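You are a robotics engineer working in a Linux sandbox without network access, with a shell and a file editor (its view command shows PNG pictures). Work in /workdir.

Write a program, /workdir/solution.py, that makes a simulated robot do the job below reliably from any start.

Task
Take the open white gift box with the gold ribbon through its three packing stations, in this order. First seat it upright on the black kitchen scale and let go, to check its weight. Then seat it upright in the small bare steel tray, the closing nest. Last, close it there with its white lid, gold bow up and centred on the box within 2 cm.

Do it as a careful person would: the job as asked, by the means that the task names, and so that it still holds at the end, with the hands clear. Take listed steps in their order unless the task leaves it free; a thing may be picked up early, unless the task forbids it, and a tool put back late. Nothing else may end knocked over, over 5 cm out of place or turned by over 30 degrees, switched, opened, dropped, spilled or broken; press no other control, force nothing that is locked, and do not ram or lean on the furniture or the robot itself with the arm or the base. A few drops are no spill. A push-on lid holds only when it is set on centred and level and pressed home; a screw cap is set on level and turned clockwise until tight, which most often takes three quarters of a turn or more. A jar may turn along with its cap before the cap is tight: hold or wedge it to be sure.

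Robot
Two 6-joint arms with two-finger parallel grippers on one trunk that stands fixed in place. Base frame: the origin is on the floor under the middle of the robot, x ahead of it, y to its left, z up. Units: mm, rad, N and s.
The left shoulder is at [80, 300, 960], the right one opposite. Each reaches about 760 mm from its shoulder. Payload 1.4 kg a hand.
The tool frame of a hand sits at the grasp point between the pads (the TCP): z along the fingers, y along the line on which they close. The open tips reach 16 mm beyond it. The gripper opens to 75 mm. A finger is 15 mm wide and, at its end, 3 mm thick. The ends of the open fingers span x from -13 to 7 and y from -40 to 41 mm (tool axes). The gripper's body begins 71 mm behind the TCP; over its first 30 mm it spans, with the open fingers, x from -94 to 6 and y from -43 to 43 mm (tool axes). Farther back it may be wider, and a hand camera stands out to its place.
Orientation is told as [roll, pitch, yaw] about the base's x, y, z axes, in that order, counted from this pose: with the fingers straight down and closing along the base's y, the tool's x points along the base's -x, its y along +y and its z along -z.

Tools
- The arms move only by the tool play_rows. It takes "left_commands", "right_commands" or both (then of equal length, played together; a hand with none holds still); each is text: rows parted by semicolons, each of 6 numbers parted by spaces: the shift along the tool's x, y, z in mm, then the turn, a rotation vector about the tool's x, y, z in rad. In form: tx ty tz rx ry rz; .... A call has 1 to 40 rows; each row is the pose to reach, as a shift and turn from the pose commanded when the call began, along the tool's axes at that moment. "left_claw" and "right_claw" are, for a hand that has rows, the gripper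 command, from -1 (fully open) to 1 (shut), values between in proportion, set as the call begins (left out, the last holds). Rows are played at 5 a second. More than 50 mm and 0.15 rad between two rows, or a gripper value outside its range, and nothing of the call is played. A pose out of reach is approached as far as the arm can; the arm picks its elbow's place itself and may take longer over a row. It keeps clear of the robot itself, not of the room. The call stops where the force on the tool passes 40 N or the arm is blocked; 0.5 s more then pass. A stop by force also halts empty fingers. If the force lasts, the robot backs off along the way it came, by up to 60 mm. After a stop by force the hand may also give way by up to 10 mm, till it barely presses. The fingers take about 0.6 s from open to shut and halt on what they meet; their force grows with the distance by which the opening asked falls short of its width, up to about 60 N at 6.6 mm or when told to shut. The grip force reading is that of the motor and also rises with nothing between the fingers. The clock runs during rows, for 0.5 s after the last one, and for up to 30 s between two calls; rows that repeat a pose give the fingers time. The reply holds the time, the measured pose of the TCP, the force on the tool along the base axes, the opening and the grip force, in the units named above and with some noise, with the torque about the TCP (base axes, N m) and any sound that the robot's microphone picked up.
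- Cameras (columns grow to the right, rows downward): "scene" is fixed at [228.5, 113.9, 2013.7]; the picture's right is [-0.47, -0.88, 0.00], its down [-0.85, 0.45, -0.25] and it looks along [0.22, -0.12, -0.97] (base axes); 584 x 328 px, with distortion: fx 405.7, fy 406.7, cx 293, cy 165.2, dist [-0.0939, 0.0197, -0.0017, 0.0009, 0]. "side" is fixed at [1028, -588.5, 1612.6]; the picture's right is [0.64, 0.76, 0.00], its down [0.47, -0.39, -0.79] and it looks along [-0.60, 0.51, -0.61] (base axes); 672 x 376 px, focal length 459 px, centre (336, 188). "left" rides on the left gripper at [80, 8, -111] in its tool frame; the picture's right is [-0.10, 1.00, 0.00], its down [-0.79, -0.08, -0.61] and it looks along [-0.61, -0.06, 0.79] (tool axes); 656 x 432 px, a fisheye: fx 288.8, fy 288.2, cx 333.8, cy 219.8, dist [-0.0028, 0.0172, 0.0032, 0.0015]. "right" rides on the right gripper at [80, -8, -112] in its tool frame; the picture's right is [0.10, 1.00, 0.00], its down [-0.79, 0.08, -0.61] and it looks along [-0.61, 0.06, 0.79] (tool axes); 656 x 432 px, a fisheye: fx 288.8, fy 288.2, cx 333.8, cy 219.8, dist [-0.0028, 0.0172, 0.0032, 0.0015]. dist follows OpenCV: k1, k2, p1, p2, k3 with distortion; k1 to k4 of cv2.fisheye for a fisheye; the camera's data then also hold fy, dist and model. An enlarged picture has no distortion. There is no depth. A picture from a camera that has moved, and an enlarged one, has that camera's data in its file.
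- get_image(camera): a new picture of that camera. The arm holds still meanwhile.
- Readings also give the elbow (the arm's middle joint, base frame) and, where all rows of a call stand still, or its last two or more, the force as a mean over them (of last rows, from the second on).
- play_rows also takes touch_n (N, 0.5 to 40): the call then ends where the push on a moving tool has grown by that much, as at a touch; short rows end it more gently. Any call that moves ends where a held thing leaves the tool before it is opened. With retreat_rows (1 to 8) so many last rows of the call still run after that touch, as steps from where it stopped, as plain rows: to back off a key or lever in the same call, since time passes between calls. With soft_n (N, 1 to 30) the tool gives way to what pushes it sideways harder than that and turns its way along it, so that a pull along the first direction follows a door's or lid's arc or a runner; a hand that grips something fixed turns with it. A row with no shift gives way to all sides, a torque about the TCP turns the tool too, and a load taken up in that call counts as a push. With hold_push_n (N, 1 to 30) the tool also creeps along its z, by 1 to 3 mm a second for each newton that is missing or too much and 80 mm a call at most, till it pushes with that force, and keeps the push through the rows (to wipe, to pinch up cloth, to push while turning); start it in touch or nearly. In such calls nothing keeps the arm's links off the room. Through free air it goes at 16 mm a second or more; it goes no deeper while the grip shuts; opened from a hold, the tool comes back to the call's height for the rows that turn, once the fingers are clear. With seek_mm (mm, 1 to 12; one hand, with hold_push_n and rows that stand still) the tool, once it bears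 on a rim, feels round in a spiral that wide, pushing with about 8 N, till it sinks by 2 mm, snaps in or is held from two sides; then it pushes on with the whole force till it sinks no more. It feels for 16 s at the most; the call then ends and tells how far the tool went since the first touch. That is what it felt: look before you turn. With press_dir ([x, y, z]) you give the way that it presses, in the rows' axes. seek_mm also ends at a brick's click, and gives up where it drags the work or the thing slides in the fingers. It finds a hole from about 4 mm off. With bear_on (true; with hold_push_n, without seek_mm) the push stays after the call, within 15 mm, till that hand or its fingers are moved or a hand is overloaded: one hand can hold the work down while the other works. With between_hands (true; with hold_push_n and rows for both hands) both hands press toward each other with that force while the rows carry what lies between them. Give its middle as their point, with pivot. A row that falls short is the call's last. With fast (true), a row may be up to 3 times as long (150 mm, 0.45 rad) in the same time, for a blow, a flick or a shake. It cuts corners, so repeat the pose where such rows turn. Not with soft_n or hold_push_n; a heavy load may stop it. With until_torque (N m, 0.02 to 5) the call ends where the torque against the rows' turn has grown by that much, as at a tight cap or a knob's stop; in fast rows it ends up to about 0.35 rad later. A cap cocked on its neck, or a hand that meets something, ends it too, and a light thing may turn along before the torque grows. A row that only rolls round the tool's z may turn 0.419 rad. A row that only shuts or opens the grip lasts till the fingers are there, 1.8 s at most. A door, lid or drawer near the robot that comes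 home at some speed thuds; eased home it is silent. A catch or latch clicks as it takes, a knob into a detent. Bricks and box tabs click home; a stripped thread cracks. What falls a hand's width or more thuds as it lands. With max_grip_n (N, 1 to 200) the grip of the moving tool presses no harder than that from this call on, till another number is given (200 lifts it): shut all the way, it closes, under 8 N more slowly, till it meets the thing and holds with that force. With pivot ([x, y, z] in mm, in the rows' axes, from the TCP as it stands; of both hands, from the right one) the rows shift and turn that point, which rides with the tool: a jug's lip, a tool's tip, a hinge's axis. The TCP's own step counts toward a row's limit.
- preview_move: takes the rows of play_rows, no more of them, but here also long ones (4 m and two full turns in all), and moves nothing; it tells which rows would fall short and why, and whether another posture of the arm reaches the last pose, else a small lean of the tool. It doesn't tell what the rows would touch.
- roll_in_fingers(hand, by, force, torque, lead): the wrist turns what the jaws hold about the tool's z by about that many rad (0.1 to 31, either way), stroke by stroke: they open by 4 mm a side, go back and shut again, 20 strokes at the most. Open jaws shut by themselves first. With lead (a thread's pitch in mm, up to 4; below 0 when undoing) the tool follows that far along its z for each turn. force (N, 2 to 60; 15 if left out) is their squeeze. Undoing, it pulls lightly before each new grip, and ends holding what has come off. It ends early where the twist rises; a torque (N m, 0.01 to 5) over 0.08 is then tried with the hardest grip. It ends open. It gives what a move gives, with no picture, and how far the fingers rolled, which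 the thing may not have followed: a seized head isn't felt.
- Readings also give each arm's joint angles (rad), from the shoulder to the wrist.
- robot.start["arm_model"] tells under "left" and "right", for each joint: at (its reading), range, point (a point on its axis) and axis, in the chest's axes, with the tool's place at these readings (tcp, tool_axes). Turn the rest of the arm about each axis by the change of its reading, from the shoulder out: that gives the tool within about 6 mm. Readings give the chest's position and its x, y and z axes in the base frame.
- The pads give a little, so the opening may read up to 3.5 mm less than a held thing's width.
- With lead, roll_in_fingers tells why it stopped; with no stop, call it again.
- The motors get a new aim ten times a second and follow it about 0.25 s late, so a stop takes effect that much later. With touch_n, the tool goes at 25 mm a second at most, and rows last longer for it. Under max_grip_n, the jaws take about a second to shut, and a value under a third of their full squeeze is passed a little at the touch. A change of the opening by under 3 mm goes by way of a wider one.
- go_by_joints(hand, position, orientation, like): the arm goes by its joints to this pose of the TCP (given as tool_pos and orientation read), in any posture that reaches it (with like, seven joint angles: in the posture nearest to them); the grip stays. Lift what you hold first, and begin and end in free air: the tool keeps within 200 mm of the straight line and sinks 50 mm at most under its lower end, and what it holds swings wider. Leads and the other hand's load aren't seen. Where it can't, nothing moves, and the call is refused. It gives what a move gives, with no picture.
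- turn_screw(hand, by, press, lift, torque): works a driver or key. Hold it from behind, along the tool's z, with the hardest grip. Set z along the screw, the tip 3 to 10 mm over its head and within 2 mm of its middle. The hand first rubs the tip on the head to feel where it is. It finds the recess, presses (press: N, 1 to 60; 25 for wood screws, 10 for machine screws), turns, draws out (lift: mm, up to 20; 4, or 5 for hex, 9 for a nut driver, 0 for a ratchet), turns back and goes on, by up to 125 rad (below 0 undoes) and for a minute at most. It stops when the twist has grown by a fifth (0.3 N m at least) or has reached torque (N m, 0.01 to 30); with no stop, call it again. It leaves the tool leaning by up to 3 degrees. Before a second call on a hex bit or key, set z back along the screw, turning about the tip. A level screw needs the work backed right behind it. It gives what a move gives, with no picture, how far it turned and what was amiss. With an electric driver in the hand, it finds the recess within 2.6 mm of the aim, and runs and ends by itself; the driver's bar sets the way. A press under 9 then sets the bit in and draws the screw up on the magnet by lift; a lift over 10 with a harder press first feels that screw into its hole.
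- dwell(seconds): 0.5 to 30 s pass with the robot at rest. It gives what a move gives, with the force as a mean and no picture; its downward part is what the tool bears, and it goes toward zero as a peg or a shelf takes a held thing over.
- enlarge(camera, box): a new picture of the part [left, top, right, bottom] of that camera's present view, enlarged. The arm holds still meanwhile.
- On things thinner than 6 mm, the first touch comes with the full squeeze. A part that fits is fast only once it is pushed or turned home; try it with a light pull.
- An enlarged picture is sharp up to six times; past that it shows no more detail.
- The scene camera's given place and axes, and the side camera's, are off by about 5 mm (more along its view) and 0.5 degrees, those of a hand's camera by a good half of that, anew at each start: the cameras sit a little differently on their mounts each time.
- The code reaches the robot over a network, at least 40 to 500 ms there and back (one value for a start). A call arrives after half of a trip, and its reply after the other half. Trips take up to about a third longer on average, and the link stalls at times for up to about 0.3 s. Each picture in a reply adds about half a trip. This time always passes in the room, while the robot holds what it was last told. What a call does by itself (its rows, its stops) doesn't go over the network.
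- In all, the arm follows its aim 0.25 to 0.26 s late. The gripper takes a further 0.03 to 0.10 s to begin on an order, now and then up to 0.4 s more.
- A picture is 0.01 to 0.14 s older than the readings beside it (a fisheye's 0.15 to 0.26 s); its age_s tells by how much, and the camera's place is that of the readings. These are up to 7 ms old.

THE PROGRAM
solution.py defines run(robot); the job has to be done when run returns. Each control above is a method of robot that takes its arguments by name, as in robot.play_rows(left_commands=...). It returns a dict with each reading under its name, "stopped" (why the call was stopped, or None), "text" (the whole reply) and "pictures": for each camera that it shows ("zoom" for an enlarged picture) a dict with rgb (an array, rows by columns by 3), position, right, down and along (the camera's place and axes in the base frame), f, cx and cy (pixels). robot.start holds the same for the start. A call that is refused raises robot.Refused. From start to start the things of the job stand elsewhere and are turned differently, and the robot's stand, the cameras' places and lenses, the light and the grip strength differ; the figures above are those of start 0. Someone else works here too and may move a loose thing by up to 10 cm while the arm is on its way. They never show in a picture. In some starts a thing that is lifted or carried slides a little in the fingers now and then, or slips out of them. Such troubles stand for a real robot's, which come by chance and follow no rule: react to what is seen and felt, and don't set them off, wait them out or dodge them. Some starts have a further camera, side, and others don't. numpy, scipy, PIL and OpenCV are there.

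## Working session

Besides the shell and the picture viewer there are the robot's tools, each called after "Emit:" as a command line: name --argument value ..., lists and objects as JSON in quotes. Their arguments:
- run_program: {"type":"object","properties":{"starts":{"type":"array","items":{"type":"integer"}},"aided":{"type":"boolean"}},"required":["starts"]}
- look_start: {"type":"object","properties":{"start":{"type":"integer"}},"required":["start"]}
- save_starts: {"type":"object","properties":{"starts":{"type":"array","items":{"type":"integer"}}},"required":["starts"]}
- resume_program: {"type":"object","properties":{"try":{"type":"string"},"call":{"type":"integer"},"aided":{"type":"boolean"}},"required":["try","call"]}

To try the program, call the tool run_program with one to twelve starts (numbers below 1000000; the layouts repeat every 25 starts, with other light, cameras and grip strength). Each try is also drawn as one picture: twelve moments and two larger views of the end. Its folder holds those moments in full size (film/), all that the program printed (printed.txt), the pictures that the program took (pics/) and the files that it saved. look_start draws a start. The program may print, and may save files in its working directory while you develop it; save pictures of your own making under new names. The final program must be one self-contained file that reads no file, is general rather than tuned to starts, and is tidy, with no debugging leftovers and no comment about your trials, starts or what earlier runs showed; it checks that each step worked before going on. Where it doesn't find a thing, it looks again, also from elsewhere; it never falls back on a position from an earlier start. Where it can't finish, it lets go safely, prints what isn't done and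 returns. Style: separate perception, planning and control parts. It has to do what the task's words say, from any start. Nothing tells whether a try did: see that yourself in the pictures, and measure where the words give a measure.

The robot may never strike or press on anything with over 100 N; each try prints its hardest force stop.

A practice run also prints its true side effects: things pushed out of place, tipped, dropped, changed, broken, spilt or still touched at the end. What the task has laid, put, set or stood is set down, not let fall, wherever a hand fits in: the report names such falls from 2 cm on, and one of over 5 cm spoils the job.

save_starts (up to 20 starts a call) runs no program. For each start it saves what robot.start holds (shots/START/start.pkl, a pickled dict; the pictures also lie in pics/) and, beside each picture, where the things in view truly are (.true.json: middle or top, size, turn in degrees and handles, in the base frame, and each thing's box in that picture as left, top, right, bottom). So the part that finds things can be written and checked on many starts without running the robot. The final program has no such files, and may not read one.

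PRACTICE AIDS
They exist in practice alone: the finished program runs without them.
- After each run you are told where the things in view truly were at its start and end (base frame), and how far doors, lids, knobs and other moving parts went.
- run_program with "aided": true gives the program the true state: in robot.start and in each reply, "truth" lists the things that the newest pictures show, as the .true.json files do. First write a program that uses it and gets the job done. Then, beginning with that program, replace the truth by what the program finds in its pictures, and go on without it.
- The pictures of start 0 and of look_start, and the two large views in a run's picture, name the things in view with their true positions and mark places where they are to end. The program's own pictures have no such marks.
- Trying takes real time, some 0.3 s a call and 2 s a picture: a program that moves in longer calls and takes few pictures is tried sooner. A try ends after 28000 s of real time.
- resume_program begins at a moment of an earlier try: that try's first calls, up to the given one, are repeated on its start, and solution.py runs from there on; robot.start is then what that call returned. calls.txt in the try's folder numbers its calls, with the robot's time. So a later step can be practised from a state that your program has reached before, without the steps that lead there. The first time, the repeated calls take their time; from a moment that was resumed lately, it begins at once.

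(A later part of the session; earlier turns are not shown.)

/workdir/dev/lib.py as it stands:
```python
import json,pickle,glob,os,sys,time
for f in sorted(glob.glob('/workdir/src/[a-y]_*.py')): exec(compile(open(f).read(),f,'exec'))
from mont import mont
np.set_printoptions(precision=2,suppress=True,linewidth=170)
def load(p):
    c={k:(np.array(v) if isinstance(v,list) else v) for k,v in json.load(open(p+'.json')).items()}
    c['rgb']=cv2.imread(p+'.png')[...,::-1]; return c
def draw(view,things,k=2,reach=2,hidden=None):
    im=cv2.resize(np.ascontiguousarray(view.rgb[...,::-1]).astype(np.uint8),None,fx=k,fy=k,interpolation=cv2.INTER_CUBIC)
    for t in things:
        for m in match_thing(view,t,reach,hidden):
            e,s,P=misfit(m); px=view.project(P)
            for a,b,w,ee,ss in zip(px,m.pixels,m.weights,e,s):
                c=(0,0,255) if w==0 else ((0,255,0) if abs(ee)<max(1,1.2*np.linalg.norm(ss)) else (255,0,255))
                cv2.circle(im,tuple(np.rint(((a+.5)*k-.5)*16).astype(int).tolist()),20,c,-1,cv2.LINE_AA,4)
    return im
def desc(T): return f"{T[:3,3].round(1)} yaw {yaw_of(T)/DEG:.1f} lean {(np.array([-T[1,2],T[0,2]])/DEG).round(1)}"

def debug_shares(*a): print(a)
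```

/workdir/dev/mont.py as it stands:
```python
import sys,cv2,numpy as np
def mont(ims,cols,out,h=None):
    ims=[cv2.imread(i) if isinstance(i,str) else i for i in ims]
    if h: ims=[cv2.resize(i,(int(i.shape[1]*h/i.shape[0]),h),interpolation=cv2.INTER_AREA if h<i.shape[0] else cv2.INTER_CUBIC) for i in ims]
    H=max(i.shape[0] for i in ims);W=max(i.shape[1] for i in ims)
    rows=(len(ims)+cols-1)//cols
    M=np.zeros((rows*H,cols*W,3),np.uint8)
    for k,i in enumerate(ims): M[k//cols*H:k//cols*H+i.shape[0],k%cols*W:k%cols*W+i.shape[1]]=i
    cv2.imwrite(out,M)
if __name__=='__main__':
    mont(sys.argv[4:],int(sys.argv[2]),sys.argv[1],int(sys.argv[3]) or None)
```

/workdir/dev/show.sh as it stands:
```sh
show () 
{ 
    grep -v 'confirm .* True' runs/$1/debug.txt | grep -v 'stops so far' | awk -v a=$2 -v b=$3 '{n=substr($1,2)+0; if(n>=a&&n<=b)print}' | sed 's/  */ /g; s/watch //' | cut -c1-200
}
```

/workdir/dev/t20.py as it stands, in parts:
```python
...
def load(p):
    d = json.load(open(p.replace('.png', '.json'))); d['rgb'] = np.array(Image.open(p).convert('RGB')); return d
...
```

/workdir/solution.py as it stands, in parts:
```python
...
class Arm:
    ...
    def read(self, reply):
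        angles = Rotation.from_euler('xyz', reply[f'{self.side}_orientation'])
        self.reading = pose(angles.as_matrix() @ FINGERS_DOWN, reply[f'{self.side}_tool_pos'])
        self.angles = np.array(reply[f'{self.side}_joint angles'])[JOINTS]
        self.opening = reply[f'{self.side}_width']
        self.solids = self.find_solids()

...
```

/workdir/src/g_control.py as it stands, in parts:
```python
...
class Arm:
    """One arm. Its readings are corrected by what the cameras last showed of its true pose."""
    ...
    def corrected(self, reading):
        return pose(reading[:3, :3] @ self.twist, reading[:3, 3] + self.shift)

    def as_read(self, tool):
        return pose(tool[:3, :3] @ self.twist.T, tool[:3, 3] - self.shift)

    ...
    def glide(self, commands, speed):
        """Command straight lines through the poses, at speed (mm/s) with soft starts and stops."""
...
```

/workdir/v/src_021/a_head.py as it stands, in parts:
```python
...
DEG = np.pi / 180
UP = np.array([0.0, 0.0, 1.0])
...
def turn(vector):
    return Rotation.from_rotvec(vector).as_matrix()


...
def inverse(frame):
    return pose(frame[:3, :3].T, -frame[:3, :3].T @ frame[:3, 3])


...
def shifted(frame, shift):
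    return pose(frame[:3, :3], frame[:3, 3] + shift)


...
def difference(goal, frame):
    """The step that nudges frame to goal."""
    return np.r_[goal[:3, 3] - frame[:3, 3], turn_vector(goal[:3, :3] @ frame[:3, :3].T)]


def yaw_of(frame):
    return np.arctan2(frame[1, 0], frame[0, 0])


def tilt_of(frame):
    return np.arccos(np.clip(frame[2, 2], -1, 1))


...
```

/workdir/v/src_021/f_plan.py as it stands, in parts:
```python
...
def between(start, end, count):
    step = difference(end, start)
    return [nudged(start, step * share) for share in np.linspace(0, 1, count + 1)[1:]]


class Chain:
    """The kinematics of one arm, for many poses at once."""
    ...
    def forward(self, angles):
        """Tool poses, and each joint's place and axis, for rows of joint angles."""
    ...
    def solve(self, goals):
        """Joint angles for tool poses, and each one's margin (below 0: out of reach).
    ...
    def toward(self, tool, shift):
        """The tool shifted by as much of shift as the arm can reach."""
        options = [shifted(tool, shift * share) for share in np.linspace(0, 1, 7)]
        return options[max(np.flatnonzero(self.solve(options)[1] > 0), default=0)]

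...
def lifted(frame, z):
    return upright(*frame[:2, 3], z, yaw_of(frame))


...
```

```bash
cd /workdir; . dev/show.sh; show 025_start236 17 45 | cut -c1-230; sed -n 28,40p runs/025_start236/calls.txt; python3 - <<'E'
import pickle, numpy as np
np.set_printoptions(precision=1, suppress=True, linewidth=200)
P=pickle.load(open('runs/025_start236/plays.pkl','rb'))
for n,side,c,r,a,f in P:
    if 28<=n<=40: print(n,side,c[:3,3],r[:3,3],np.round(a,2),f)
C=pickle.load(open('runs/025_start236/calls.pkl','rb'))
for n,name,k,r in C:
    if 32<=n<=36 and name=='play_rows': print(n,k['left_commands'].replace(';','\n'), r['text'][:600])
E
```

```text
[19] orient right True tries 1 [1. 1. 0.79 0. ]x0 shift [ -1.7 -12.1 -5.3] twist [-0.6 1.3 -3.6]
[21] sight left box True tries 1 [0.98 0.8 0.81 0.29]x0 shift [-12.3 3.2 18.4] twist [-3.6 -3.6 2.4]
[23] sight left box True tries 1 [0.79]x0 shift [-12. 1.2 17.6] twist [-4. -4. 2.1]
[24] moved? box 207 0.98
[26] sight left box True tries 1 [0.93]x0 shift [-13.5 2.1 17.9] twist [-4.3 -5.1 1. ]
[27] moved? box 197 0.97
[28] at grasp box [563.7 388.9 910. ] y66.8 l[-0. -0.] off [ 93.4 278.8] h -18.0 | T ([565.0, 399.0, 958.0], -23.0, 0, 910.0) | lag [-2.1 -0.3 2.6] w 75.0 g [64. 0. 70.] 55.0
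[29] gripped box [563.7 388.9 910. ] y66.8 l[-0. -0.] off [ 93.4 278.8] h -18.0 | T ([564.0, 398.0, 959.0], -24.0, 0, 910.0) | lag [-1.3 -0.7 1.3] w 2.5 g [65. -0. 70.] 55.4
[32] box [559. 387.4 962. ] y65.2 l[0.4 0.4] off [101.2 279.3] h 34.0 [0.97 0.91 1. 0.98]x0 | T ([561.0, 397.0, 1010.0], -25.0, 1, 961.0) | lag [-0.3 -0.4 1.4] w 2.5 g [69. -3. 75.] 55.6
[36] box [626.2 131.9 967. ] y89.1 l[-4. -0.8] off [ 1.3 10.2] h 39.0 [0.94 0.97 0.91 0.98]x0 | T ([627.0, 144.0, 1016.0], -1.0, 4, 962.0) | lag [-3.1 2.3 -6.9] w 2.5 g [77. -0. 67.] 53.6
[39] box [628.1 141.6 950. ] y89.9 l[-0.3 -0.5] off [1.4 0.4] h 22.0 [1. 0.95 0.88 0.94]x0 | T ([629.0, 150.0, 999.0], 0.0, 1, 950.0) | lag [-2.8 2.6 -0.3] w 2.5 g [76. -0. 66.] 53.5
[42] box [628.1 141.7 940.8] y89.5 l[-0.1 -0.4] off [1.3 0.4] h 12.8 [1. 0.94 0.89 0.96]x0 | T ([629.0, 150.0, 990.0], 0.0, 0, 941.0) | lag [-2. 2.3 1. ] w 2.5 g [76. -0. 65.] 53.6
[45] box [627.3 141.4 929.4] y89.7 l[ 0.1 -0.3] off [0.2 0.1] h 1.4 [1. 0.97 0.88 0.98]x0 | T ([629.0, 149.0, 979.0], 0.0, 0, 930.0) | lag [-2.4 2.2 1.4] w 2.5 g [76. 0. 65.] 53.5
28 46.5 s play_rows
29 51.5 s play_rows
30 53.5 s play_rows
31 54.0 s enlarge
32 54.6 s enlarge
33 59.7 s play_rows
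34 61.9 s play_rows
35 62.4 s enlarge
36 63.0 s enlarge
37 65.7 s play_rows
38 66.1 s enlarge
39 66.9 s enlarge
40 69.3 s play_rows
28 left [605.4 446.8 960. ] [603.3 446.5 962.6] [-0.4  0.8  1.   0.7  0.9 -0.6] [-6.6, -3.4, -2.3]
29 left [605.4 446.8 960. ] [604.1 446.1 961.3] [-0.4  0.8  1.   0.7  0.9 -0.6] [-4.0, -1.4, -0.3]
30 left [ 605.4  446.8 1018. ] [ 605.1  446.4 1019.4] [-0.4  0.8  0.6  1.   0.9 -0.6] [1.0, 1.2, 1.3]
33 left [ 643.3  208.5 1019.2] [ 640.2  210.1 1017.4] [0.2 0.7 1.  0.6 1.6 0.1] [-7.1, 1.3, -3.8]
34 left [ 643.3  208.5 1017.2] [ 640.2  210.8 1010.3] [0.2 0.7 1.  0.6 1.6 0.1] [9.8, -1.2, 2.2]
37 left [644.2 213.5 997.6] [641.4 216.1 997.3] [0.2 0.7 1.  0.6 1.7 0.1] [2.9, -0.2, 1.4]
40 left [644.1 213.2 987.3] [642.1 215.5 988.3] [0.2 0.7 1.1 0.6 1.7 0.1] [-2.7, 1.2, 1.0]
33 -0.3256 -0.3019 -1.4220 0.0060 -0.0078 -0.0037
-4.7286 -10.7038 4.6791 -0.0119 -0.0090 -0.0186
-10.5608 -24.4823 12.7607 -0.0356 -0.0107 -0.0382
-17.2764 -40.3476 22.0664 -0.0629 -0.0126 -0.0608
-23.1086 -54.1260 30.1480 -0.0865 -0.0143 -0.0804
-27.5116 -64.5279 36.2491 -0.1044 -0.0155 -0.0952
-31.1079 -73.1946 41.2462 -0.1190 -0.0166 -0.1073
-35.6480 -84.1353 47.5544 -0.1374 -0.0179 -0.1225
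-41.1316 -97.3499 55.1737 -0.1596 -0.0194 -0.1409
-46.6152 -110.5645 62.7930 -0.1818 -0.0210 -0.1593
-51.1553 -121.5052 69.1012 -0.2003 -0.0223 -0.1746
-54.7516 -130.1719 74.0982 -0.2148 -0.0233 -0.1866
-58.3724 -139.0206 79.1390 -0.2294 -0.0243 -0.1987
-62.9432 -150.1911 85.5024 -0.2478 -0.0256 -0.2139
-68.4641 -163.6833 93.1884 -0.2700 -0.0272 -0.2323
-73.9849 -177.1756 100.8744 -0.2923 -0.0288 -0.2507
-78.5557 -188.3461 107.2378 -0.3107 -0.0300 -0.2660
-82.1765 -197.1948 112.2786 -0.3252 -0.0311 -0.2780 time: 59.7
left_tool_pos: [640.2, 210.1, 1017.4]
left_orientation: [-0.075, -0.864, 0.021]
left_contact_force: [-7.1, 1.3, -3.8]
left_moment: [0.01, -0.05, -0.05]
left_width: 2.5
left_grasp_force: 36.3
left_joint angles: [0.164, 0.667, 0.0, 0.99, 0.62, 1.637, 0.12]
left_elbow: [241.0, 269.9, 1168.2]
right_tool_pos: [484.6, -6.6, 1104.6]
right_orientation: [-0.007, -0.846, 0.834]
right_contact_force: [-2.7, -2.3, -3.2]
right_moment: [0.05, -0.04, -0.03]
right_width: 75.0
right_grasp_force: 0.1
right_joint angles: [0.557, 0.464, 0.0, 0.932, 0.916, 1.372, -0.187]
right_elbow: [177.1, -226.9, 1196
34 -5.3339 1.0104 -4.1821 0.0067 0.0010 0.0044
-12.5237 2.3723 -9.8193 0.0157 0.0023 0.0104
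-17.8576 3.3827 -14.0015 0.0224 0.0032 0.0148
-12.0629 2.4068 -9.4406 0.0157 0.0023 0.0104
-4.2522 1.0914 -3.2930 0.0067 0.0010 0.0044
1.5424 0.1155 1.2679 -0.0000 0.0000 0.0000 time: 61.9
left_tool_pos: [640.2, 210.8, 1010.3]
left_orientation: [-0.071, -0.857, 0.025]
left_contact_force: [9.8, -1.2, 2.2]
left_moment: [0.08, 0.14, -0.12]
left_width: 2.5
left_grasp_force: 36.1
left_joint angles: [0.164, 0.672, 0.0, 1.004, 0.609, 1.642, 0.124]
left_elbow: [242.1, 269.9, 1167.1]
right_tool_pos: [484.9, -6.4, 1104.5]
right_orientation: [-0.007, -0.846, 0.834]
right_contact_force: [-2.8, -1.9, -2.6]
right_moment: [0.06, -0.08, -0.05]
right_width: 75.0
right_grasp_force: 0.0
right_joint angles: [0.557, 0.464, 0.0, 0.932, 0.916, 1.372, -0.187]
right_elbow: [177.1, -226.9, 119
```

```bash
cd /workdir; cat dev/t8.py | head -40; ls shots | head -50; cat src/a_head.py | sed -n 1,86p
```

```text
"""planning of all three transfers with true poses (optionally displaced)"""
from lib import *
from t2 import truth
from multiprocessing import Pool
class R:
    def __init__(s,d): s.start=d
def one(arg):
    s,seed=arg
    d=pickle.load(open(f'shots/{s}/start.pkl','rb')); T=truth(s); rng=np.random.default_rng(seed*100+s)
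    job=Job(R(d)); w=job.world
    mk=lambda t,dy=0: upright(*t.get('centre',t.get('top'))[:2],910,(t['yaw']+dy)*DEG)
    P={'scale':mk(T['kitchen scale pan'],90)@upright(-18,0,0,0),'tray':mk(T['drip tray']),'box':mk(T['gift box']),'lid':mk(T['box lid'])}
    for n in P: w.things[n]=Body(P[n],edges=KINDS[n].edges)
    if seed:
        for _ in range(200):
            n=rng.choice(['box','lid']); a=rng.uniform(0,6.3); r=rng.uniform(30,100)
            Q=nudged(P[n],np.r_[r*np.cos(a),r*np.sin(a),0,0,0,0])
            if clearance(thing_solids(n,Q),w.solids(but=[n]))>8 and clearance(w.solids(but=[n]),thing_solids(n,Q))>8 and 420<Q[0,3]<650: w.things[n].expect(Q); break
    out=[f'{n}{Q[:2,3].round()}' if seed else ''];t0=time.time()
    for st in (WEIGH,NEST,CLOSE):
        try:
            t=Transfer(w,st); p=t.plan
            o=f"{p.arm.side[0]} t{np.arccos(-p.grasp[2,2])/DEG:.0f} m{p.margin:.2f} sk{yaw_of(p.skew)/DEG:.0f} tw{wrap(yaw_of(p.goal)-yaw_of(w[st.base].pose),90*DEG)/DEG:.0f}"
            lk=t.watcher.lookout
            e=(lk@t.watcher.arm.mount)[:3,3]-p.goal[:3,3]; o+=f" lk {np.arctan2(e[1],e[0])/DEG:.0f}/{np.hypot(*e[:2]):.0f}"
            w[st.thing].expect(p.goal)
        except Trouble as e:
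            o='FAIL '+str(e); w[st.thing].expect(seat_of(w,st))
        out.append(o)
    return f"{s}/{seed} "+' | '.join(out)+f' {time.time()-t0:.1f}s'
if __name__=='__main__':
    seeds=[int(a) for a in sys.argv[1:]] or [0]
    with Pool(os.cpu_count()) as p:
        for r in p.imap(one,[(s,k) for k in seeds for s in range(25) if s!=7]): print(r)
0
1
10
107
11
12
13
132
14
15
16
17
18
19
2
20
21
22
23
24
25
26
27
28
29
3
30
31
33
34
35
36
37
38
39
4
5
57
6
8
82
9
"""Pack a gift box: weigh it on the scale, seat it in the steel tray, close it with its lid.

Parts: geometry, perception (models of the things fitted to picture edges), planning (grasps
and look-outs that the arms reach), control (closed-loop arm moves) and the job itself.
Units are mm, rad and N; a pose is a 4 x 4 matrix in the base frame.
"""
from collections import namedtuple
from contextlib import suppress
from copy import copy
from itertools import product

import cv2
import numpy as np
from scipy.spatial.transform import Rotation

DEG = np.pi / 180
UP = np.array([0.0, 0.0, 1.0])

# The bench and the things on it. A thing's origin is the middle of its foot.
BENCH_Z = 910.0
BENCH_AREA = ((330.0, 800.0), (-680.0, 680.0))
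BOX_HALF, BOX_FOOT_HALF, BOX_HEIGHT, BOX_WALL = 65.2, 64.5, 97.0, 2.6
LID_HALF, LID_SKIRT, LID_CORNER, RIBBON_HALF = 69.5, 27.4, 6.0, 9.0
BOW_TURN, BOW_TOP = 7 * DEG, 52.0
LID_OVERLAP = 26.0
TRAY_HALF, TRAY_RIM, TRAY_FLOOR = (99.7, 69.8), 10.5, 4.0
SCALE_HALF, SCALE_TOP, SCALE_ROUNDING, PAN_AHEAD = (109.8, 84.8), 18.0, 3.0, 18.0


# ================================================================ geometry

def pose(rotation=np.eye(3), position=(0, 0, 0)):
    result = np.eye(4)
    result[:3, :3], result[:3, 3] = rotation, position
    return result


def turn(vector):
    return Rotation.from_rotvec(vector).as_matrix()


def turn_vector(rotation):
    return Rotation.from_matrix(rotation).as_rotvec()


def inverse(frame):
    return pose(frame[:3, :3].T, -frame[:3, :3].T @ frame[:3, 3])


def carry_points(frame, points):
    return np.asarray(points, float) @ frame[:3, :3].T + frame[:3, 3]


def upright(x, y, z, yaw):
    return pose(turn(UP * yaw), (x, y, z))


def shifted(frame, shift):
    return pose(frame[:3, :3], frame[:3, 3] + shift)


def nudged(frame, step):
    """The frame shifted by step[:3] and turned about its own origin by step[3:] (base axes)."""
    return pose(turn(step[3:]) @ frame[:3, :3], frame[:3, 3] + step[:3])


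def difference(goal, frame):
    """The step that nudges frame to goal."""
    return np.r_[goal[:3, 3] - frame[:3, 3], turn_vector(goal[:3, :3] @ frame[:3, :3].T)]


def yaw_of(frame):
    return np.arctan2(frame[1, 0], frame[0, 0])


def tilt_of(frame):
    return np.arccos(np.clip(frame[2, 2], -1, 1))


def wrap(angle, period=2 * np.pi):
    return (angle + period / 2) % period - period / 2


def unit(vectors):
    return vectors / np.maximum(np.linalg.norm(vectors, axis=-1, keepdims=True), 1e-9)
```

```bash
cd /workdir; cat > dev/t20.py <<'E'
from lib import *
np.set_printoptions(precision=2, suppress=True, linewidth=200)
P={p[0]:p for p in pickle.load(open('runs/024_start236/plays.pkl','rb'))}
T=pickle.load(open('runs/024_start236/tracks.pkl','rb'))[0]
d=pickle.load(open('shots/11/start.pkl','rb'))
class R:
    def __init__(s,d): s.start=d
    class Refused(Exception): pass
    def play_rows(s,**k):
        open('v/rows236.txt','w').write(k['left_commands']); raise SystemExit
arm=Arm(R(d),'left')
arm.shift=np.array([-14.6,3.1,17.6]); arm.twist=turn(np.array([-5,-5.1,0.3])*DEG)
arm.command,arm.reading=P[31][2],P[31][3]
held=T['guess']; grasp=inverse(held)@arm.tool
lift_z=962
start=lifted(held,lift_z)
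sag=8
endtool=arm.corrected(shifted(P[34][2],-UP*sag))
end=endtool@inverse(grasp); print(end[:3,3],yaw_of(end)/DEG, tilt_of(end)/DEG)
tools=[f@grasp for f in (start,*between(start,end,3))]
cmds=[arm.chain.toward(arm.as_read(t),UP*sag) for t in tools]
a,m=arm.chain.solve([arm.command]+cmds); print(a,m)
for c in cmds: print(c[:3,3])
print(arm.chain.limits)
arm.glide(cmds,80)
E
python3 dev/t20.py; cat v/rows236.txt | tr ';' '\n'
```

```text
[626.37 141.22 962.02] 89.87067660078728 6.502146373618258e-06
[[-0.4   0.91  0.48  1.13  0.92 -0.63]
 [-0.4   0.82  0.65  1.03  0.91 -0.62]
 [-0.22  0.62  1.03  0.7   1.12 -0.34]
 [-0.03  0.58  1.11  0.59  1.36 -0.1 ]
 [ 0.17  0.67  0.97  0.62  1.61  0.11]] [0.01 0.08 0.37 0.45 0.31]
[ 601.45  442.77 1022.4 ]
[ 615.33  364.   1022.41]
[ 628.88  284.1  1022.42]
[ 642.24  203.03 1022.42]
[[-2.58  3.02]
 [-1.54  2.06]
 [ 0.3   3.05]
 [-1.54  1.54]
 [ 0.03  3.11]
 [-2.06  2.06]]
4.6396 -4.0427 -0.4727 0.0022 -0.0089 -0.0034
0.8998 -12.4692 4.6766 -0.0114 -0.0099 -0.0148
-3.8212 -23.1066 11.1769 -0.0287 -0.0112 -0.0292
-9.5235 -35.9550 19.0284 -0.0495 -0.0127 -0.0466
-15.2258 -48.8034 26.8798 -0.0704 -0.0142 -0.0639
-19.9468 -59.4408 33.3802 -0.0876 -0.0155 -0.0783
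-23.6866 -67.8673 38.5295 -0.1013 -0.0165 -0.0897
-27.4381 -76.4471 43.7056 -0.1150 -0.0175 -0.1011
-32.1740 -87.2780 50.2398 -0.1322 -0.0187 -0.1155
-37.8941 -100.3601 58.1322 -0.1531 -0.0203 -0.1329
-43.6143 -113.4422 66.0245 -0.1739 -0.0218 -0.1503
-48.3501 -124.2731 72.5587 -0.1912 -0.0230 -0.1647
-52.1017 -132.8529 77.7348 -0.2048 -0.0240 -0.1761
-55.8783 -141.5807 82.9531 -0.2185 -0.0250 -0.1875
-60.6458 -152.5986 89.5407 -0.2358 -0.0263 -0.2019
-66.4042 -165.9066 97.4974 -0.2566 -0.0278 -0.2192
-72.1626 -179.2145 105.4541 -0.2775 -0.0293 -0.2366
-76.9301 -190.2324 112.0417 -0.2947 -0.0305 -0.2510
-80.7067 -198.9603 117.2600 -0.3084 -0.0315 -0.2624
```

```bash
cd /workdir; python3 - <<'E'
rows=open('v/rows236.txt').read()
open('solution.py','w').write(f'''
import numpy as np
from scipy.spatial.transform import Rotation as R
ROWS={rows!r}
def run(robot):
    def tell(tag):
        r=robot.get_image(camera='scene')
        print(tag, r['left_tool_pos'], [(t['name'],t['centre'],t['yaw'],t['tilt'],t['foot_top_z'][0]) for t in r['truth'] if t['name'] in ('gift box','kitchen scale') and 'centre' in t])
    tell('before')
    r=robot.play_rows(left_commands=ROWS,left_claw=1)
    print(r['text'][:300])
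    tell('after')
''')
E
```

```text
(no output)
```

Emit:
resume_program --try "024_start236" --call 33 --aided true

```text
start 236: the program crashed; ended at 58 s after 1 calls; force stops 0; side effects: gift box is still touched; picture: runs/026_start236/film.png
truly, at the start (base frame, mm): gift box middle [565.0, 399.0, 958.0], turned -23.0 degrees; kitchen scale pan top [628.0, 150.0, 928.0], turned -90.0 degrees; drip tray top [587.0, -68.0, 912.0], turned -177.0 degrees; box lid middle [604.0, -253.0, 936.0], turned -52.0 degrees; kitchen scale tare button middle [524.0, 95.0, 929.0], slid to -0.0 (shut 0.0, open 2.0); kitchen scale middle [610.0, 150.0, 919.0], turned -90.0 degrees; label drawer middle [637.0, 180.0, 829.0], slid to 0.0 (shut 0.0, open 300.0); drip tray middle [587.0, -65.0, 915.0], turned -177.0 degrees; tool drawer middle [637.0, -580.0, 829.0], slid to 0.0 (shut 0.0, open 300.0)
truly, at the end (base frame, mm): gift box middle [554.0, 396.0, 1015.0], turned -25.0 degrees; kitchen scale pan top [628.0, 150.0, 928.0], turned -90.0 degrees; drip tray top [587.0, -68.0, 912.0], turned -177.0 degrees; box lid middle [604.0, -253.0, 936.0], turned -52.0 degrees; kitchen scale tare button middle [524.0, 95.0, 929.0], slid to -0.0 (shut 0.0, open 2.0); drip tray middle [587.0, -65.0, 915.0], turned -177.0 degrees; thermometer key middle [750.0, 562.0, 924.0], slid to -0.0 (shut 0.0, open 2.0); probe thermometer middle [750.0, 660.0, 917.0], turned -90.0 degrees; kitchen scale middle [610.0, 150.0, 919.0], turned -90.0 degrees; label drawer middle [637.0, 180.0, 829.0], slid to 0.0 (shut 0.0, open 300.0); curled label strip middle [782.0, -69.0, 927.0], turned -91.0 degrees; candle glass middle [868.0, -7.0, 956.0], turned -91.0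 degrees; candle glass middle [866.0, -109.0, 956.0], turned -91.0 degrees
truly, parts that move: kitchen scale tare button slides from 0 (shut) to 2 (open) mm: -0 at the start, -0 to -0 on the way, -0 at the end; label drawer slides from 0 (shut) to 300 (open) mm: 0 at the start, 0 to 0 on the way, 0 at the end; tool drawer slides from 0 (shut) to 300 (open) mm: 0 at the start, 0 to 0 on the way, 0 at the end; thermometer key slides from 0 (shut) to 2 (open) mm: -0 at the start, -0 to -0 on the way, -0 at the end; wick drawer slides from 0 (shut) to 300 (open) mm: 0 at the start, 0 to 0 on the way, 0 at the end
Traceback (most recent call last):
  File "solution.py", line 9, in run
    tell('before')
    ~~~~^^^^^^^^^^
  File "solution.py", line 8, in tell
    print(tag, r['left_tool_pos'], [(t['name'],t['centre'],t['yaw'],t['tilt'],t['foot_top_z'][0]) for t in r['truth'] if t['name'] in ('gift box','kitchen scale') and 'centre' in t])
               ~^^^^^^^^^^^^^^^^^
KeyError: 'left_tool_pos'
```

```bash
cd /workdir; sed -i "s/print(tag, r\['left_tool_pos'\], /print(tag, /" solution.py
```

```text
(no output)
```

Emit:
resume_program --try "024_start236" --call 33 --aided true

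```text
start 236: the program ran to its end; ended at 63 s after 3 calls; force stops 0; side effects: scale was pushed out of place; gift box is still touched; picture: runs/027_start236/film.png
truly, at the start (base frame, mm): gift box middle [565.0, 399.0, 958.0], turned -23.0 degrees; kitchen scale pan top [628.0, 150.0, 928.0], turned -90.0 degrees; drip tray top [587.0, -68.0, 912.0], turned -177.0 degrees; box lid middle [604.0, -253.0, 936.0], turned -52.0 degrees; kitchen scale tare button middle [524.0, 95.0, 929.0], slid to -0.0 (shut 0.0, open 2.0); kitchen scale middle [610.0, 150.0, 919.0], turned -90.0 degrees; label drawer middle [637.0, 180.0, 829.0], slid to 0.0 (shut 0.0, open 300.0); drip tray middle [587.0, -65.0, 915.0], turned -177.0 degrees; tool drawer middle [637.0, -580.0, 829.0], slid to 0.0 (shut 0.0, open 300.0)
truly, at the end (base frame, mm): gift box middle [620.0, 140.0, 1025.0], turned -3.0 degrees; kitchen scale pan top [633.0, 93.0, 928.0], turned -96.0 degrees; drip tray top [587.0, -68.0, 912.0], turned -177.0 degrees; box lid middle [604.0, -253.0, 936.0], turned -52.0 degrees; kitchen scale middle [615.0, 95.0, 919.0], turned -96.0 degrees; kitchen scale tare button middle [524.0, 49.0, 929.0], slid to -0.0 (shut 0.0, open 2.0); label drawer middle [637.0, 180.0, 829.0], slid to 0.0 (shut 0.0, open 300.0); drip tray middle [587.0, -65.0, 915.0], turned -177.0 degrees; curled label strip middle [782.0, -69.0, 927.0], turned -91.0 degrees; candle glass middle [868.0, -7.0, 956.0], turned -91.0 degrees; thermometer key middle [750.0, 562.0, 924.0], slid to -0.0 (shut 0.0, open 2.0); candle glass middle [866.0, -109.0, 956.0], turned -91.0 degrees; probe thermometer middle [750.0, 660.0, 917.0], turned -90.0 degrees; pouring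 pot middle [969.0, -70.0, 972.0], turned 89.0 degrees
truly, parts that move: kitchen scale tare button slides from 0 (shut) to 2 (open) mm: -0 at the start, -0 to -0 on the way, -0 at the end; label drawer slides from 0 (shut) to 300 (open) mm: 0 at the start, 0 to 0 on the way, 0 at the end; tool drawer slides from 0 (shut) to 300 (open) mm: 0 at the start, 0 to 0 on the way, 0 at the end; thermometer key slides from 0 (shut) to 2 (open) mm: -0 at the start, -0 to -0 on the way, -0 at the end
before [('gift box', [554.0, 396.0, 1015.0], -25.0, 1, 965.0), ('kitchen scale', [610.0, 150.0, 919.0], -90.0, 0, 910.0)]
time: 62.5
left_tool_pos: [638.7, 206.0, 1019.8]
left_orientation: [-0.079, -0.868, -0.01]
left_contact_force: [-1.4, 0.8, -0.9]
left_moment: [0.04, 0.05, -0.05]
left_width: 2.5
left_grasp_force: 36.1
left_joint angles: [0.164, 0.66, 0.0, 0.993, 0.62, 1.609, 0.099]
left_elbow: [238.8, 270.1, 1169.2]
after [('gift box', [620.0, 140.0, 1025.0], -3.0, 4, 970.0), ('kitchen scale', [615.0, 95.0, 919.0], -96.0, 0, 910.0)]
```

```bash
cd /workdir; python3 - <<'E'
rows=open('v/rows236.txt').read()
open('solution.py','w').write(f'''
import numpy as np
from scipy.spatial.transform import Rotation as R
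ROWS={rows!r}
def run(robot):
    def tell(tag):
        r=robot.get_image(camera='scene')
        print(tag, [(t['centre'],t['yaw'],t['tilt'],t['foot_top_z'][0]) for t in r['truth'] if t['name'] in ('gift box','kitchen scale') and 'centre' in t])
    poses=[np.eye(4)]
    for row in ROWS.split(';'):
        v=np.array(row.split(),float); T=np.eye(4); T[:3,3]=v[:3]; T[:3,:3]=R.from_rotvec(v[3:]).as_matrix(); poses.append(T)
    for k in range(0,len(poses)-1,2):
        st=[np.linalg.inv(poses[k])@p for p in poses[k+1:k+3]]
        r=robot.play_rows(left_commands=';'.join(' '.join(f'{{v:.4f}}' for v in (*s[:3,3],*R.from_matrix(s[:3,:3]).as_rotvec())) for s in st),left_claw=1)
        tell(f"{{k}} {{r['left_tool_pos']}} {{r['left_joint angles']}}")
        if k in (8,10,12): robot.get_image(camera='right'); robot.get_image(camera='side')
''')
E
```

```text
(no output)
```

Emit:
resume_program --try "024_start236" --call 33 --aided true

```text
start 236: the program ran to its end; ended at 82 s after 26 calls; force stops 0; side effects: gift box is still touched; picture: runs/028_start236/film.png
truly, at the start (base frame, mm): gift box middle [565.0, 399.0, 958.0], turned -23.0 degrees; kitchen scale pan top [628.0, 150.0, 928.0], turned -90.0 degrees; drip tray top [587.0, -68.0, 912.0], turned -177.0 degrees; box lid middle [604.0, -253.0, 936.0], turned -52.0 degrees; kitchen scale tare button middle [524.0, 95.0, 929.0], slid to -0.0 (shut 0.0, open 2.0); kitchen scale middle [610.0, 150.0, 919.0], turned -90.0 degrees; label drawer middle [637.0, 180.0, 829.0], slid to 0.0 (shut 0.0, open 300.0); drip tray middle [587.0, -65.0, 915.0], turned -177.0 degrees; tool drawer middle [637.0, -580.0, 829.0], slid to 0.0 (shut 0.0, open 300.0)
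truly, at the end (base frame, mm): gift box middle [620.0, 138.0, 1026.0], turned -3.0 degrees; kitchen scale pan top [628.0, 150.0, 928.0], turned -90.0 degrees; drip tray top [587.0, -68.0, 912.0], turned -177.0 degrees; box lid middle [604.0, -253.0, 936.0], turned -52.0 degrees; kitchen scale middle [610.0, 150.0, 919.0], turned -90.0 degrees; kitchen scale tare button middle [524.0, 95.0, 929.0], slid to -0.0 (shut 0.0, open 2.0); label drawer middle [637.0, 180.0, 829.0], slid to 0.0 (shut 0.0, open 300.0); drip tray middle [587.0, -65.0, 915.0], turned -177.0 degrees; curled label strip middle [782.0, -69.0, 927.0], turned -91.0 degrees; candle glass middle [868.0, -7.0, 956.0], turned -91.0 degrees; thermometer key middle [750.0, 562.0, 924.0], slid to -0.0 (shut 0.0, open 2.0); candle glass middle [866.0, -109.0, 956.0], turned -91.0 degrees; probe thermometer middle [750.0, 660.0, 917.0], turned -90.0 degrees; pouring pot middle [969.0, -70.0, 972.0], turned 89.0 degrees
truly, parts that move: kitchen scale tare button slides from 0 (shut) to 2 (open) mm: -0 at the start, -0 to -0 on the way, -0 at the end; label drawer slides from 0 (shut) to 300 (open) mm: 0 at the start, 0 to 0 on the way, 0 at the end; tool drawer slides from 0 (shut) to 300 (open) mm: 0 at the start, 0 to 0 on the way, 0 at the end; thermometer key slides from 0 (shut) to 2 (open) mm: -0 at the start, -0 to -0 on the way, -0 at the end
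0 [604.8, 434.4, 1018.8] [-0.384, 0.787, 0.0, 0.738, 0.962, 0.932, -0.595] [([539.0, 378.0, 984.0], -25.0, 5, 928.0), ([610.0, 150.0, 919.0], -90.0, 0, 910.0)]
2 [604.9, 403.0, 1002.1] [-0.316, 0.714, 0.0, 0.923, 0.84, 1.009, -0.483] [([562.0, 352.0, 999.0], -22.0, 3, 946.0), ([610.0, 150.0, 919.0], -90.0, 0, 910.0)]
4 [612.5, 375.9, 1012.9] [-0.25, 0.651, 0.0, 1.004, 0.742, 1.087, -0.384] [([576.0, 323.0, 1012.0], -19.0, 1, 961.0), ([610.0, 150.0, 919.0], -90.0, 0, 910.0)]
6 [616.0, 354.3, 1012.1] [-0.199, 0.625, 0.0, 1.058, 0.688, 1.143, -0.312] [([582.0, 300.0, 1013.0], -17.0, 2, 962.0), ([610.0, 150.0, 919.0], -90.0, 0, 910.0)]
8 [621.0, 324.3, 1011.9] [-0.124, 0.607, 0.0, 1.089, 0.644, 1.236, -0.22] [([590.0, 266.0, 1014.0], -14.0, 2, 963.0), ([610.0, 150.0, 919.0], -90.0, 0, 910.0)]
10 [626.5, 295.3, 1011.7] [-0.054, 0.604, 0.0, 1.103, 0.607, 1.323, -0.136] [([599.0, 236.0, 1015.0], -12.0, 3, 963.0), ([610.0, 150.0, 919.0], -90.0, 0, 910.0)]
12 [627.1, 274.8, 1011.8] [-0.003, 0.604, 0.0, 1.098, 0.609, 1.386, -0.082] [([601.0, 213.0, 1015.0], -10.0, 3, 963.0), ([610.0, 150.0, 919.0], -90.0, 0, 910.0)]
14 [629.8, 244.6, 1017.3] [0.073, 0.606, 0.0, 1.082, 0.6, 1.487, -0.005] [([608.0, 180.0, 1024.0], -7.0, 3, 971.0), ([610.0, 150.0, 919.0], -90.0, 0, 910.0)]
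16 [635.7, 214.9, 1020.1] [0.143, 0.637, 0.0, 1.028, 0.607, 1.578, 0.075] [([616.0, 149.0, 1025.0], -4.0, 4, 971.0), ([610.0, 150.0, 919.0], -90.0, 0, 910.0)]
18 [639.2, 204.3, 1020.9] [0.169, 0.667, 0.0, 0.976, 0.63, 1.616, 0.103] [([620.0, 138.0, 1026.0], -3.0, 4, 971.0), ([610.0, 150.0, 919.0], -90.0, 0, 910.0)]
```

```bash
cd /workdir; python3 - <<'E'
rows=open('v/rows236.txt').read()
open('solution.py','w').write(f'''
import numpy as np
from scipy.spatial.transform import Rotation as R
ROWS={rows!r}
def run(robot):
    def tell(tag):
        r=robot.get_image(camera='scene')
        print(tag, r['text'][:12].strip(), [(t['centre'],t['yaw'],t['tilt'],t['foot_top_z'][0]) for t in r['truth'] if t['name'] in ('gift box',) and 'centre' in t])
    poses=[np.eye(4)]
    for row in ROWS.split(';'):
        v=np.array(row.split(),float); T=np.eye(4); T[:3,3]=v[:3]; T[:3,:3]=R.from_rotvec(v[3:]).as_matrix(); poses.append(T)
    st=poses[1:3]
    r=robot.play_rows(left_commands=';'.join(' '.join(f'{{v:.4f}}' for v in (*s[:3,3],*R.from_matrix(s[:3,:3]).as_rotvec())) for s in st),left_claw=1)
    print(r['time'], r['left_tool_pos'], r['left_joint angles'])
    for k in range(6): tell(k)
    for k in range(3):
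        r=robot.dwell(seconds=0.5); print(r['time'], r['left_tool_pos'], r['left_joint angles'])
        tell(k)
''')
E
```

```text
(no output)
```

Emit:
resume_program --try "024_start236" --call 33 --aided true

```text
start 236: the program ran to its end; ended at 69 s after 13 calls; force stops 0; side effects: gift box is still touched; picture: runs/029_start236/film.png
truly, at the start (base frame, mm): gift box middle [565.0, 399.0, 958.0], turned -23.0 degrees; kitchen scale pan top [628.0, 150.0, 928.0], turned -90.0 degrees; drip tray top [587.0, -68.0, 912.0], turned -177.0 degrees; box lid middle [604.0, -253.0, 936.0], turned -52.0 degrees; kitchen scale tare button middle [524.0, 95.0, 929.0], slid to -0.0 (shut 0.0, open 2.0); kitchen scale middle [610.0, 150.0, 919.0], turned -90.0 degrees; label drawer middle [637.0, 180.0, 829.0], slid to 0.0 (shut 0.0, open 300.0); drip tray middle [587.0, -65.0, 915.0], turned -177.0 degrees; tool drawer middle [637.0, -580.0, 829.0], slid to 0.0 (shut 0.0, open 300.0)
truly, at the end (base frame, mm): gift box middle [557.0, 385.0, 1017.0], turned -25.0 degrees; kitchen scale pan top [628.0, 150.0, 928.0], turned -90.0 degrees; drip tray top [587.0, -68.0, 912.0], turned -177.0 degrees; box lid middle [604.0, -253.0, 936.0], turned -52.0 degrees; kitchen scale tare button middle [524.0, 95.0, 929.0], slid to -0.0 (shut 0.0, open 2.0); drip tray middle [587.0, -65.0, 915.0], turned -177.0 degrees; thermometer key middle [750.0, 562.0, 924.0], slid to -0.0 (shut 0.0, open 2.0); probe thermometer middle [750.0, 660.0, 917.0], turned -90.0 degrees; kitchen scale middle [610.0, 150.0, 919.0], turned -90.0 degrees; label drawer middle [637.0, 180.0, 829.0], slid to 0.0 (shut 0.0, open 300.0); curled label strip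 middle [782.0, -69.0, 927.0], turned -91.0 degrees; candle glass middle [868.0, -7.0, 956.0], turned -91.0 degrees; candle glass middle [866.0, -109.0, 956.0], turned -91.0 degrees
truly, parts that move: kitchen scale tare button slides from 0 (shut) to 2 (open) mm: -0 at the start, -0 to -0 on the way, -0 at the end; label drawer slides from 0 (shut) to 300 (open) mm: 0 at the start, 0 to 0 on the way, 0 at the end; tool drawer slides from 0 (shut) to 300 (open) mm: 0 at the start, 0 to 0 on the way, 0 at the end; thermometer key slides from 0 (shut) to 2 (open) mm: -0 at the start, -0 to -0 on the way, -0 at the end
58.4 [604.8, 434.4, 1018.8] [-0.384, 0.787, 0.0, 0.738, 0.962, 0.932, -0.595]
0 taken [([539.0, 378.0, 984.0], -25.0, 5, 928.0)]
1 taken [([543.0, 380.0, 990.0], -25.0, 4, 935.0)]
2 taken [([555.0, 385.0, 1013.0], -25.0, 1, 963.0)]
3 taken [([557.0, 386.0, 1017.0], -25.0, 1, 968.0)]
4 taken [([557.0, 386.0, 1017.0], -25.0, 1, 968.0)]
5 taken [([557.0, 386.0, 1017.0], -25.0, 1, 968.0)]
63.9 [602.1, 433.1, 1023.3] [-0.382, 0.773, 0.0, 0.745, 0.967, 0.934, -0.595]
0 taken [([557.0, 386.0, 1017.0], -25.0, 1, 968.0)]
66.1 [602.2, 433.1, 1023.4] [-0.382, 0.773, 0.0, 0.745, 0.967, 0.934, -0.595]
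1 taken [([557.0, 386.0, 1017.0], -25.0, 1, 968.0)]
68.2 [602.3, 433.0, 1023.5] [-0.382, 0.773, 0.0, 0.745, 0.967, 0.934, -0.595]
2 taken [([557.0, 385.0, 1017.0], -25.0, 1, 968.0)]
```

```bash
cd /workdir; cat > dev/t21.py <<'E'
from lib import *
np.set_printoptions(precision=2, suppress=True, linewidth=200)
for s in (11,36,14):
    d=pickle.load(open(f'shots/{s}/start.pkl','rb'))
    print(s, np.array(d['arm_model']['left']['point'])[[0,1,3,4,5,6]].ravel(), d['arm_model']['left']['tcp'], d['chest position'])
d=pickle.load(open('shots/11/start.pkl','rb'))
for run in ('024_start236','024_start211','024_start261'):
  for side in ('left','right'):
    ch=Chain(d,side)
    P=[p for p in pickle.load(open(f'runs/{run}/plays.pkl','rb')) if p[1]==side]
    A=np.array([p[4] for p in P]); F=ch.forward(A)[0]
    E=np.array([difference(p[3],f) for p,f in zip(P,F)])
    S=ch.solve([p[3] for p in P])[0]
    print(run,side,len(P),'mean',E.mean(0)[:3],'std',E.std(0)[:3],'rot',(E.std(0)[3:]/DEG))
    k=np.argsort(A[:,2])[:6]
    print('  elbow read',A[k,2],'model',S[k,2])
E
python3 dev/t21.py
```

```text
11 [ 60.  300.  -40.9  80.  299.9   0.  116.7 299.7 261.4 349.5 298.4 164.5 388.1 298.2  90.  348.2 298.2  55.2] [302.6, 298.1, -75.3] [0.2, 0.1, 959.9]
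36 [ 60.  300.  -40.9  80.  299.9   0.  114.6 299.7 261.7 349.2 298.6 169.1 388.5 298.4  95.  348.9 298.8  59.8] [304.6, 300.2, -71.0] [0.0, -0.1, 960.1]
14 [ 60.  300.  -40.9  80.  299.9   0.  197.6 299.2 236.4 441.3 297.8 171.  479.7 297.6  96.5 439.7 297.5  61.8] [393.9, 296.9, -68.6] [0.1, 0.0, 960.0]
024_start236 left 46 mean [-0.2  -0.06  0.15] std [0.19 0.33 0.32] rot [0.04 0.07 0.06]
  elbow read [0.41 0.55 0.66 0.79 0.91 0.93] model [0.41 0.56 0.67 0.8  0.91 0.94]
024_start236 right 8 mean [-0.27  0.07 -0.06] std [0.26 0.21 0.26] rot [0.02 0.02 0.06]
  elbow read [0.93 0.93 1.08 1.08 1.61 1.68] model [0.93 0.94 1.08 1.08 1.61 1.68]
024_start211 left 47 mean [-0.22 -0.11  0.14] std [0.21 0.33 0.37] rot [0.04 0.06 0.05]
  elbow read [0.47 0.73 0.8  0.83 0.83 0.86] model [0.47 0.74 0.79 0.83 0.83 0.86]
024_start211 right 32 mean [-0.23 -0.08  0.08] std [0.19 0.35 0.33] rot [0.04 0.05 0.07]
  elbow read [0.92 0.92 0.97 1.14 1.14 1.17] model [0.92 0.92 0.97 1.14 1.14 1.17]
024_start261 left 47 mean [-0.23 -0.13  0.07] std [0.19 0.34 0.35] rot [0.04 0.07 0.06]
  elbow read [0.38 0.58 0.64 0.7  0.72 0.74] model [0.37 0.58 0.64 0.7  0.72 0.74]
024_start261 right 23 mean [-0.18 -0.05  0.12] std [0.22 0.29 0.37] rot [0.05 0.05 0.07]
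  elbow read [0.83 0.93 0.93 1.08 1.08 1.13] model [0.83 0.93 0.93 1.08 1.08 1.13]
```

```bash
cd /workdir; python3 - <<'E'
rows=open('v/rows236.txt').read()
open('solution.py','w').write(f'''
import numpy as np
from scipy.spatial.transform import Rotation as R
ROWS={rows!r}
def run(robot):
    def tell(n):
        out=[]
        for _ in range(n):
            r=robot.enlarge(camera='scene', box=[300,100,500,300])
            out+= [(r['text'][:22].split()[2], t['foot_top_z'][0]) for t in r['truth'] if t['name'] in ('gift box',) and 'centre' in t]
        print('   ', out)
    poses=[np.eye(4)]
    for row in ROWS.split(';'):
        v=np.array(row.split(),float); T=np.eye(4); T[:3,3]=v[:3]; T[:3,:3]=R.from_rotvec(v[3:]).as_matrix(); poses.append(T)
    def play(T,n):
        sh=np.linspace(0,1,n+1)[1:]; sh=sh-0.04*np.sin(2*np.pi*sh)
        v=np.r_[T[:3,3],R.from_matrix(T[:3,:3]).as_rotvec()]
        r=robot.play_rows(left_commands=';'.join(' '.join(f'{{x:.4f}}' for x in v*s) for s in sh),left_claw=1)
        print(n, r['time'], r['left_tool_pos'], r['left_joint angles']); tell(6)
    tell(5)
    A=poses[2]; B=np.linalg.inv(A)
    for n in (8,4,2): play(A,n); play(B,n)
''')
E
```

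```text
(no output)
```

Emit:
resume_program --try "024_start236" --call 33 --aided true

```text
start 236: the program ran to its end; ended at 96 s after 47 calls; force stops 0; side effects: gift box is still touched; picture: runs/030_start236/film.png
truly, at the start (base frame, mm): gift box middle [565.0, 399.0, 958.0], turned -23.0 degrees; kitchen scale pan top [628.0, 150.0, 928.0], turned -90.0 degrees; drip tray top [587.0, -68.0, 912.0], turned -177.0 degrees; box lid middle [604.0, -253.0, 936.0], turned -52.0 degrees; kitchen scale tare button middle [524.0, 95.0, 929.0], slid to -0.0 (shut 0.0, open 2.0); kitchen scale middle [610.0, 150.0, 919.0], turned -90.0 degrees; label drawer middle [637.0, 180.0, 829.0], slid to 0.0 (shut 0.0, open 300.0); drip tray middle [587.0, -65.0, 915.0], turned -177.0 degrees; tool drawer middle [637.0, -580.0, 829.0], slid to 0.0 (shut 0.0, open 300.0)
truly, at the end (base frame, mm): gift box middle [553.0, 392.0, 1007.0], turned -26.0 degrees; kitchen scale pan top [628.0, 150.0, 928.0], turned -90.0 degrees; drip tray top [587.0, -68.0, 912.0], turned -177.0 degrees; box lid middle [604.0, -253.0, 936.0], turned -52.0 degrees; kitchen scale tare button middle [524.0, 95.0, 929.0], slid to -0.0 (shut 0.0, open 2.0); drip tray middle [587.0, -65.0, 915.0], turned -177.0 degrees; thermometer key middle [750.0, 562.0, 924.0], slid to -0.0 (shut 0.0, open 2.0); probe thermometer middle [750.0, 660.0, 917.0], turned -90.0 degrees; kitchen scale middle [610.0, 150.0, 919.0], turned -90.0 degrees; label drawer middle [637.0, 180.0, 829.0], slid to 0.0 (shut 0.0, open 300.0); curled label strip middle [782.0, -69.0, 927.0], turned -91.0 degrees; candle glass middle [868.0, -7.0, 956.0], turned -91.0 degrees; candle glass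 middle [866.0, -109.0, 956.0], turned -91.0 degrees
truly, parts that move: kitchen scale tare button slides from 0 (shut) to 2 (open) mm: -0 at the start, -0 to -0 on the way, -0 at the end; label drawer slides from 0 (shut) to 300 (open) mm: 0 at the start, 0 to 0 on the way, 0 at the end; tool drawer slides from 0 (shut) to 300 (open) mm: 0 at the start, 0 to 0 on the way, 0 at the end; thermometer key slides from 0 (shut) to 2 (open) mm: -0 at the start, -0 to -0 on the way, -0 at the end
    [('it', 965.0), ('it', 965.0), ('it', 965.0), ('it', 965.0), ('it', 965.0)]
8 62.9 [601.4, 434.2, 1008.6] [-0.386, 0.796, 0.0, 0.75, 0.972, 0.932, -0.595]
    [('it', 939.0), ('it', 958.0), ('it', 958.0), ('it', 958.0), ('it', 958.0), ('it', 958.0)]
8 69.4 [605.6, 443.5, 1023.7] [-0.396, 0.908, 0.0, 0.483, 1.131, 0.932, -0.623]
    [('it', 969.0), ('it', 959.0), ('it', 959.0), ('it', 959.0), ('it', 959.0), ('it', 959.0)]
4 75.2 [604.2, 435.9, 1024.5] [-0.386, 0.775, 0.0, 0.744, 0.955, 0.934, -0.588]
    [('it', 937.0), ('it', 963.0), ('it', 967.0), ('it', 967.0), ('it', 967.0), ('it', 967.0)]
4 81.1 [603.7, 443.3, 1016.6] [-0.4, 0.927, 0.0, 0.468, 1.154, 0.927, -0.621]
    [('it', 983.0), ('it', 966.0), ('it', 946.0), ('it', 946.0), ('it', 946.0), ('it', 947.0)]
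2 86.5 [604.4, 434.9, 1019.9] [-0.384, 0.778, 0.0, 0.75, 0.951, 0.934, -0.592]
    [('it', 927.0), ('it', 937.0), ('it', 959.0), ('it', 966.0), ('it', 966.0), ('it', 966.0)]
2 92.1 [605.3, 443.9, 1012.8] [-0.4, 0.948, 0.0, 0.438, 1.166, 0.927, -0.623]
    [('it', 980.0), ('it', 978.0), ('it', 959.0), ('it', 956.0), ('it', 956.0), ('it', 956.0)]
```

```bash
cd /workdir; python3 - <<'E'
s=open('solution.py').read()
s=s[:s.index("    def play(T,n):")]+'''
    import time
    def play(T,n,wait):
        sh=np.linspace(0,1,n+1)[1:]; sh=sh-0.04*np.sin(2*np.pi*sh)
        v=np.r_[T[:3,3],R.from_matrix(T[:3,:3]).as_rotvec()]
        r=robot.play_rows(left_commands=';'.join(' '.join(f'{x:.4f}' for x in v*s) for s in sh),left_claw=1)
        time.sleep(wait)
        print(wait, r['time'], r['left_tool_pos'][2], r['left_contact_force'], end=' '); tell(4); robot.dwell(seconds=2)
    A=poses[2]; B=np.linalg.inv(A)
    for w in (0,0.1,0.2,0.3,0.4,0.5): play(A,2,w); play(B,2,w)
'''
s=s.replace("(r['text'][:22].split()[2], t['foot_top_z'][0])","(t['foot_top_z'][0],r['pictures']['zoom'].get('age_s'))")
open('solution.py','w').write(s)
E
```

```text
(no output)
```

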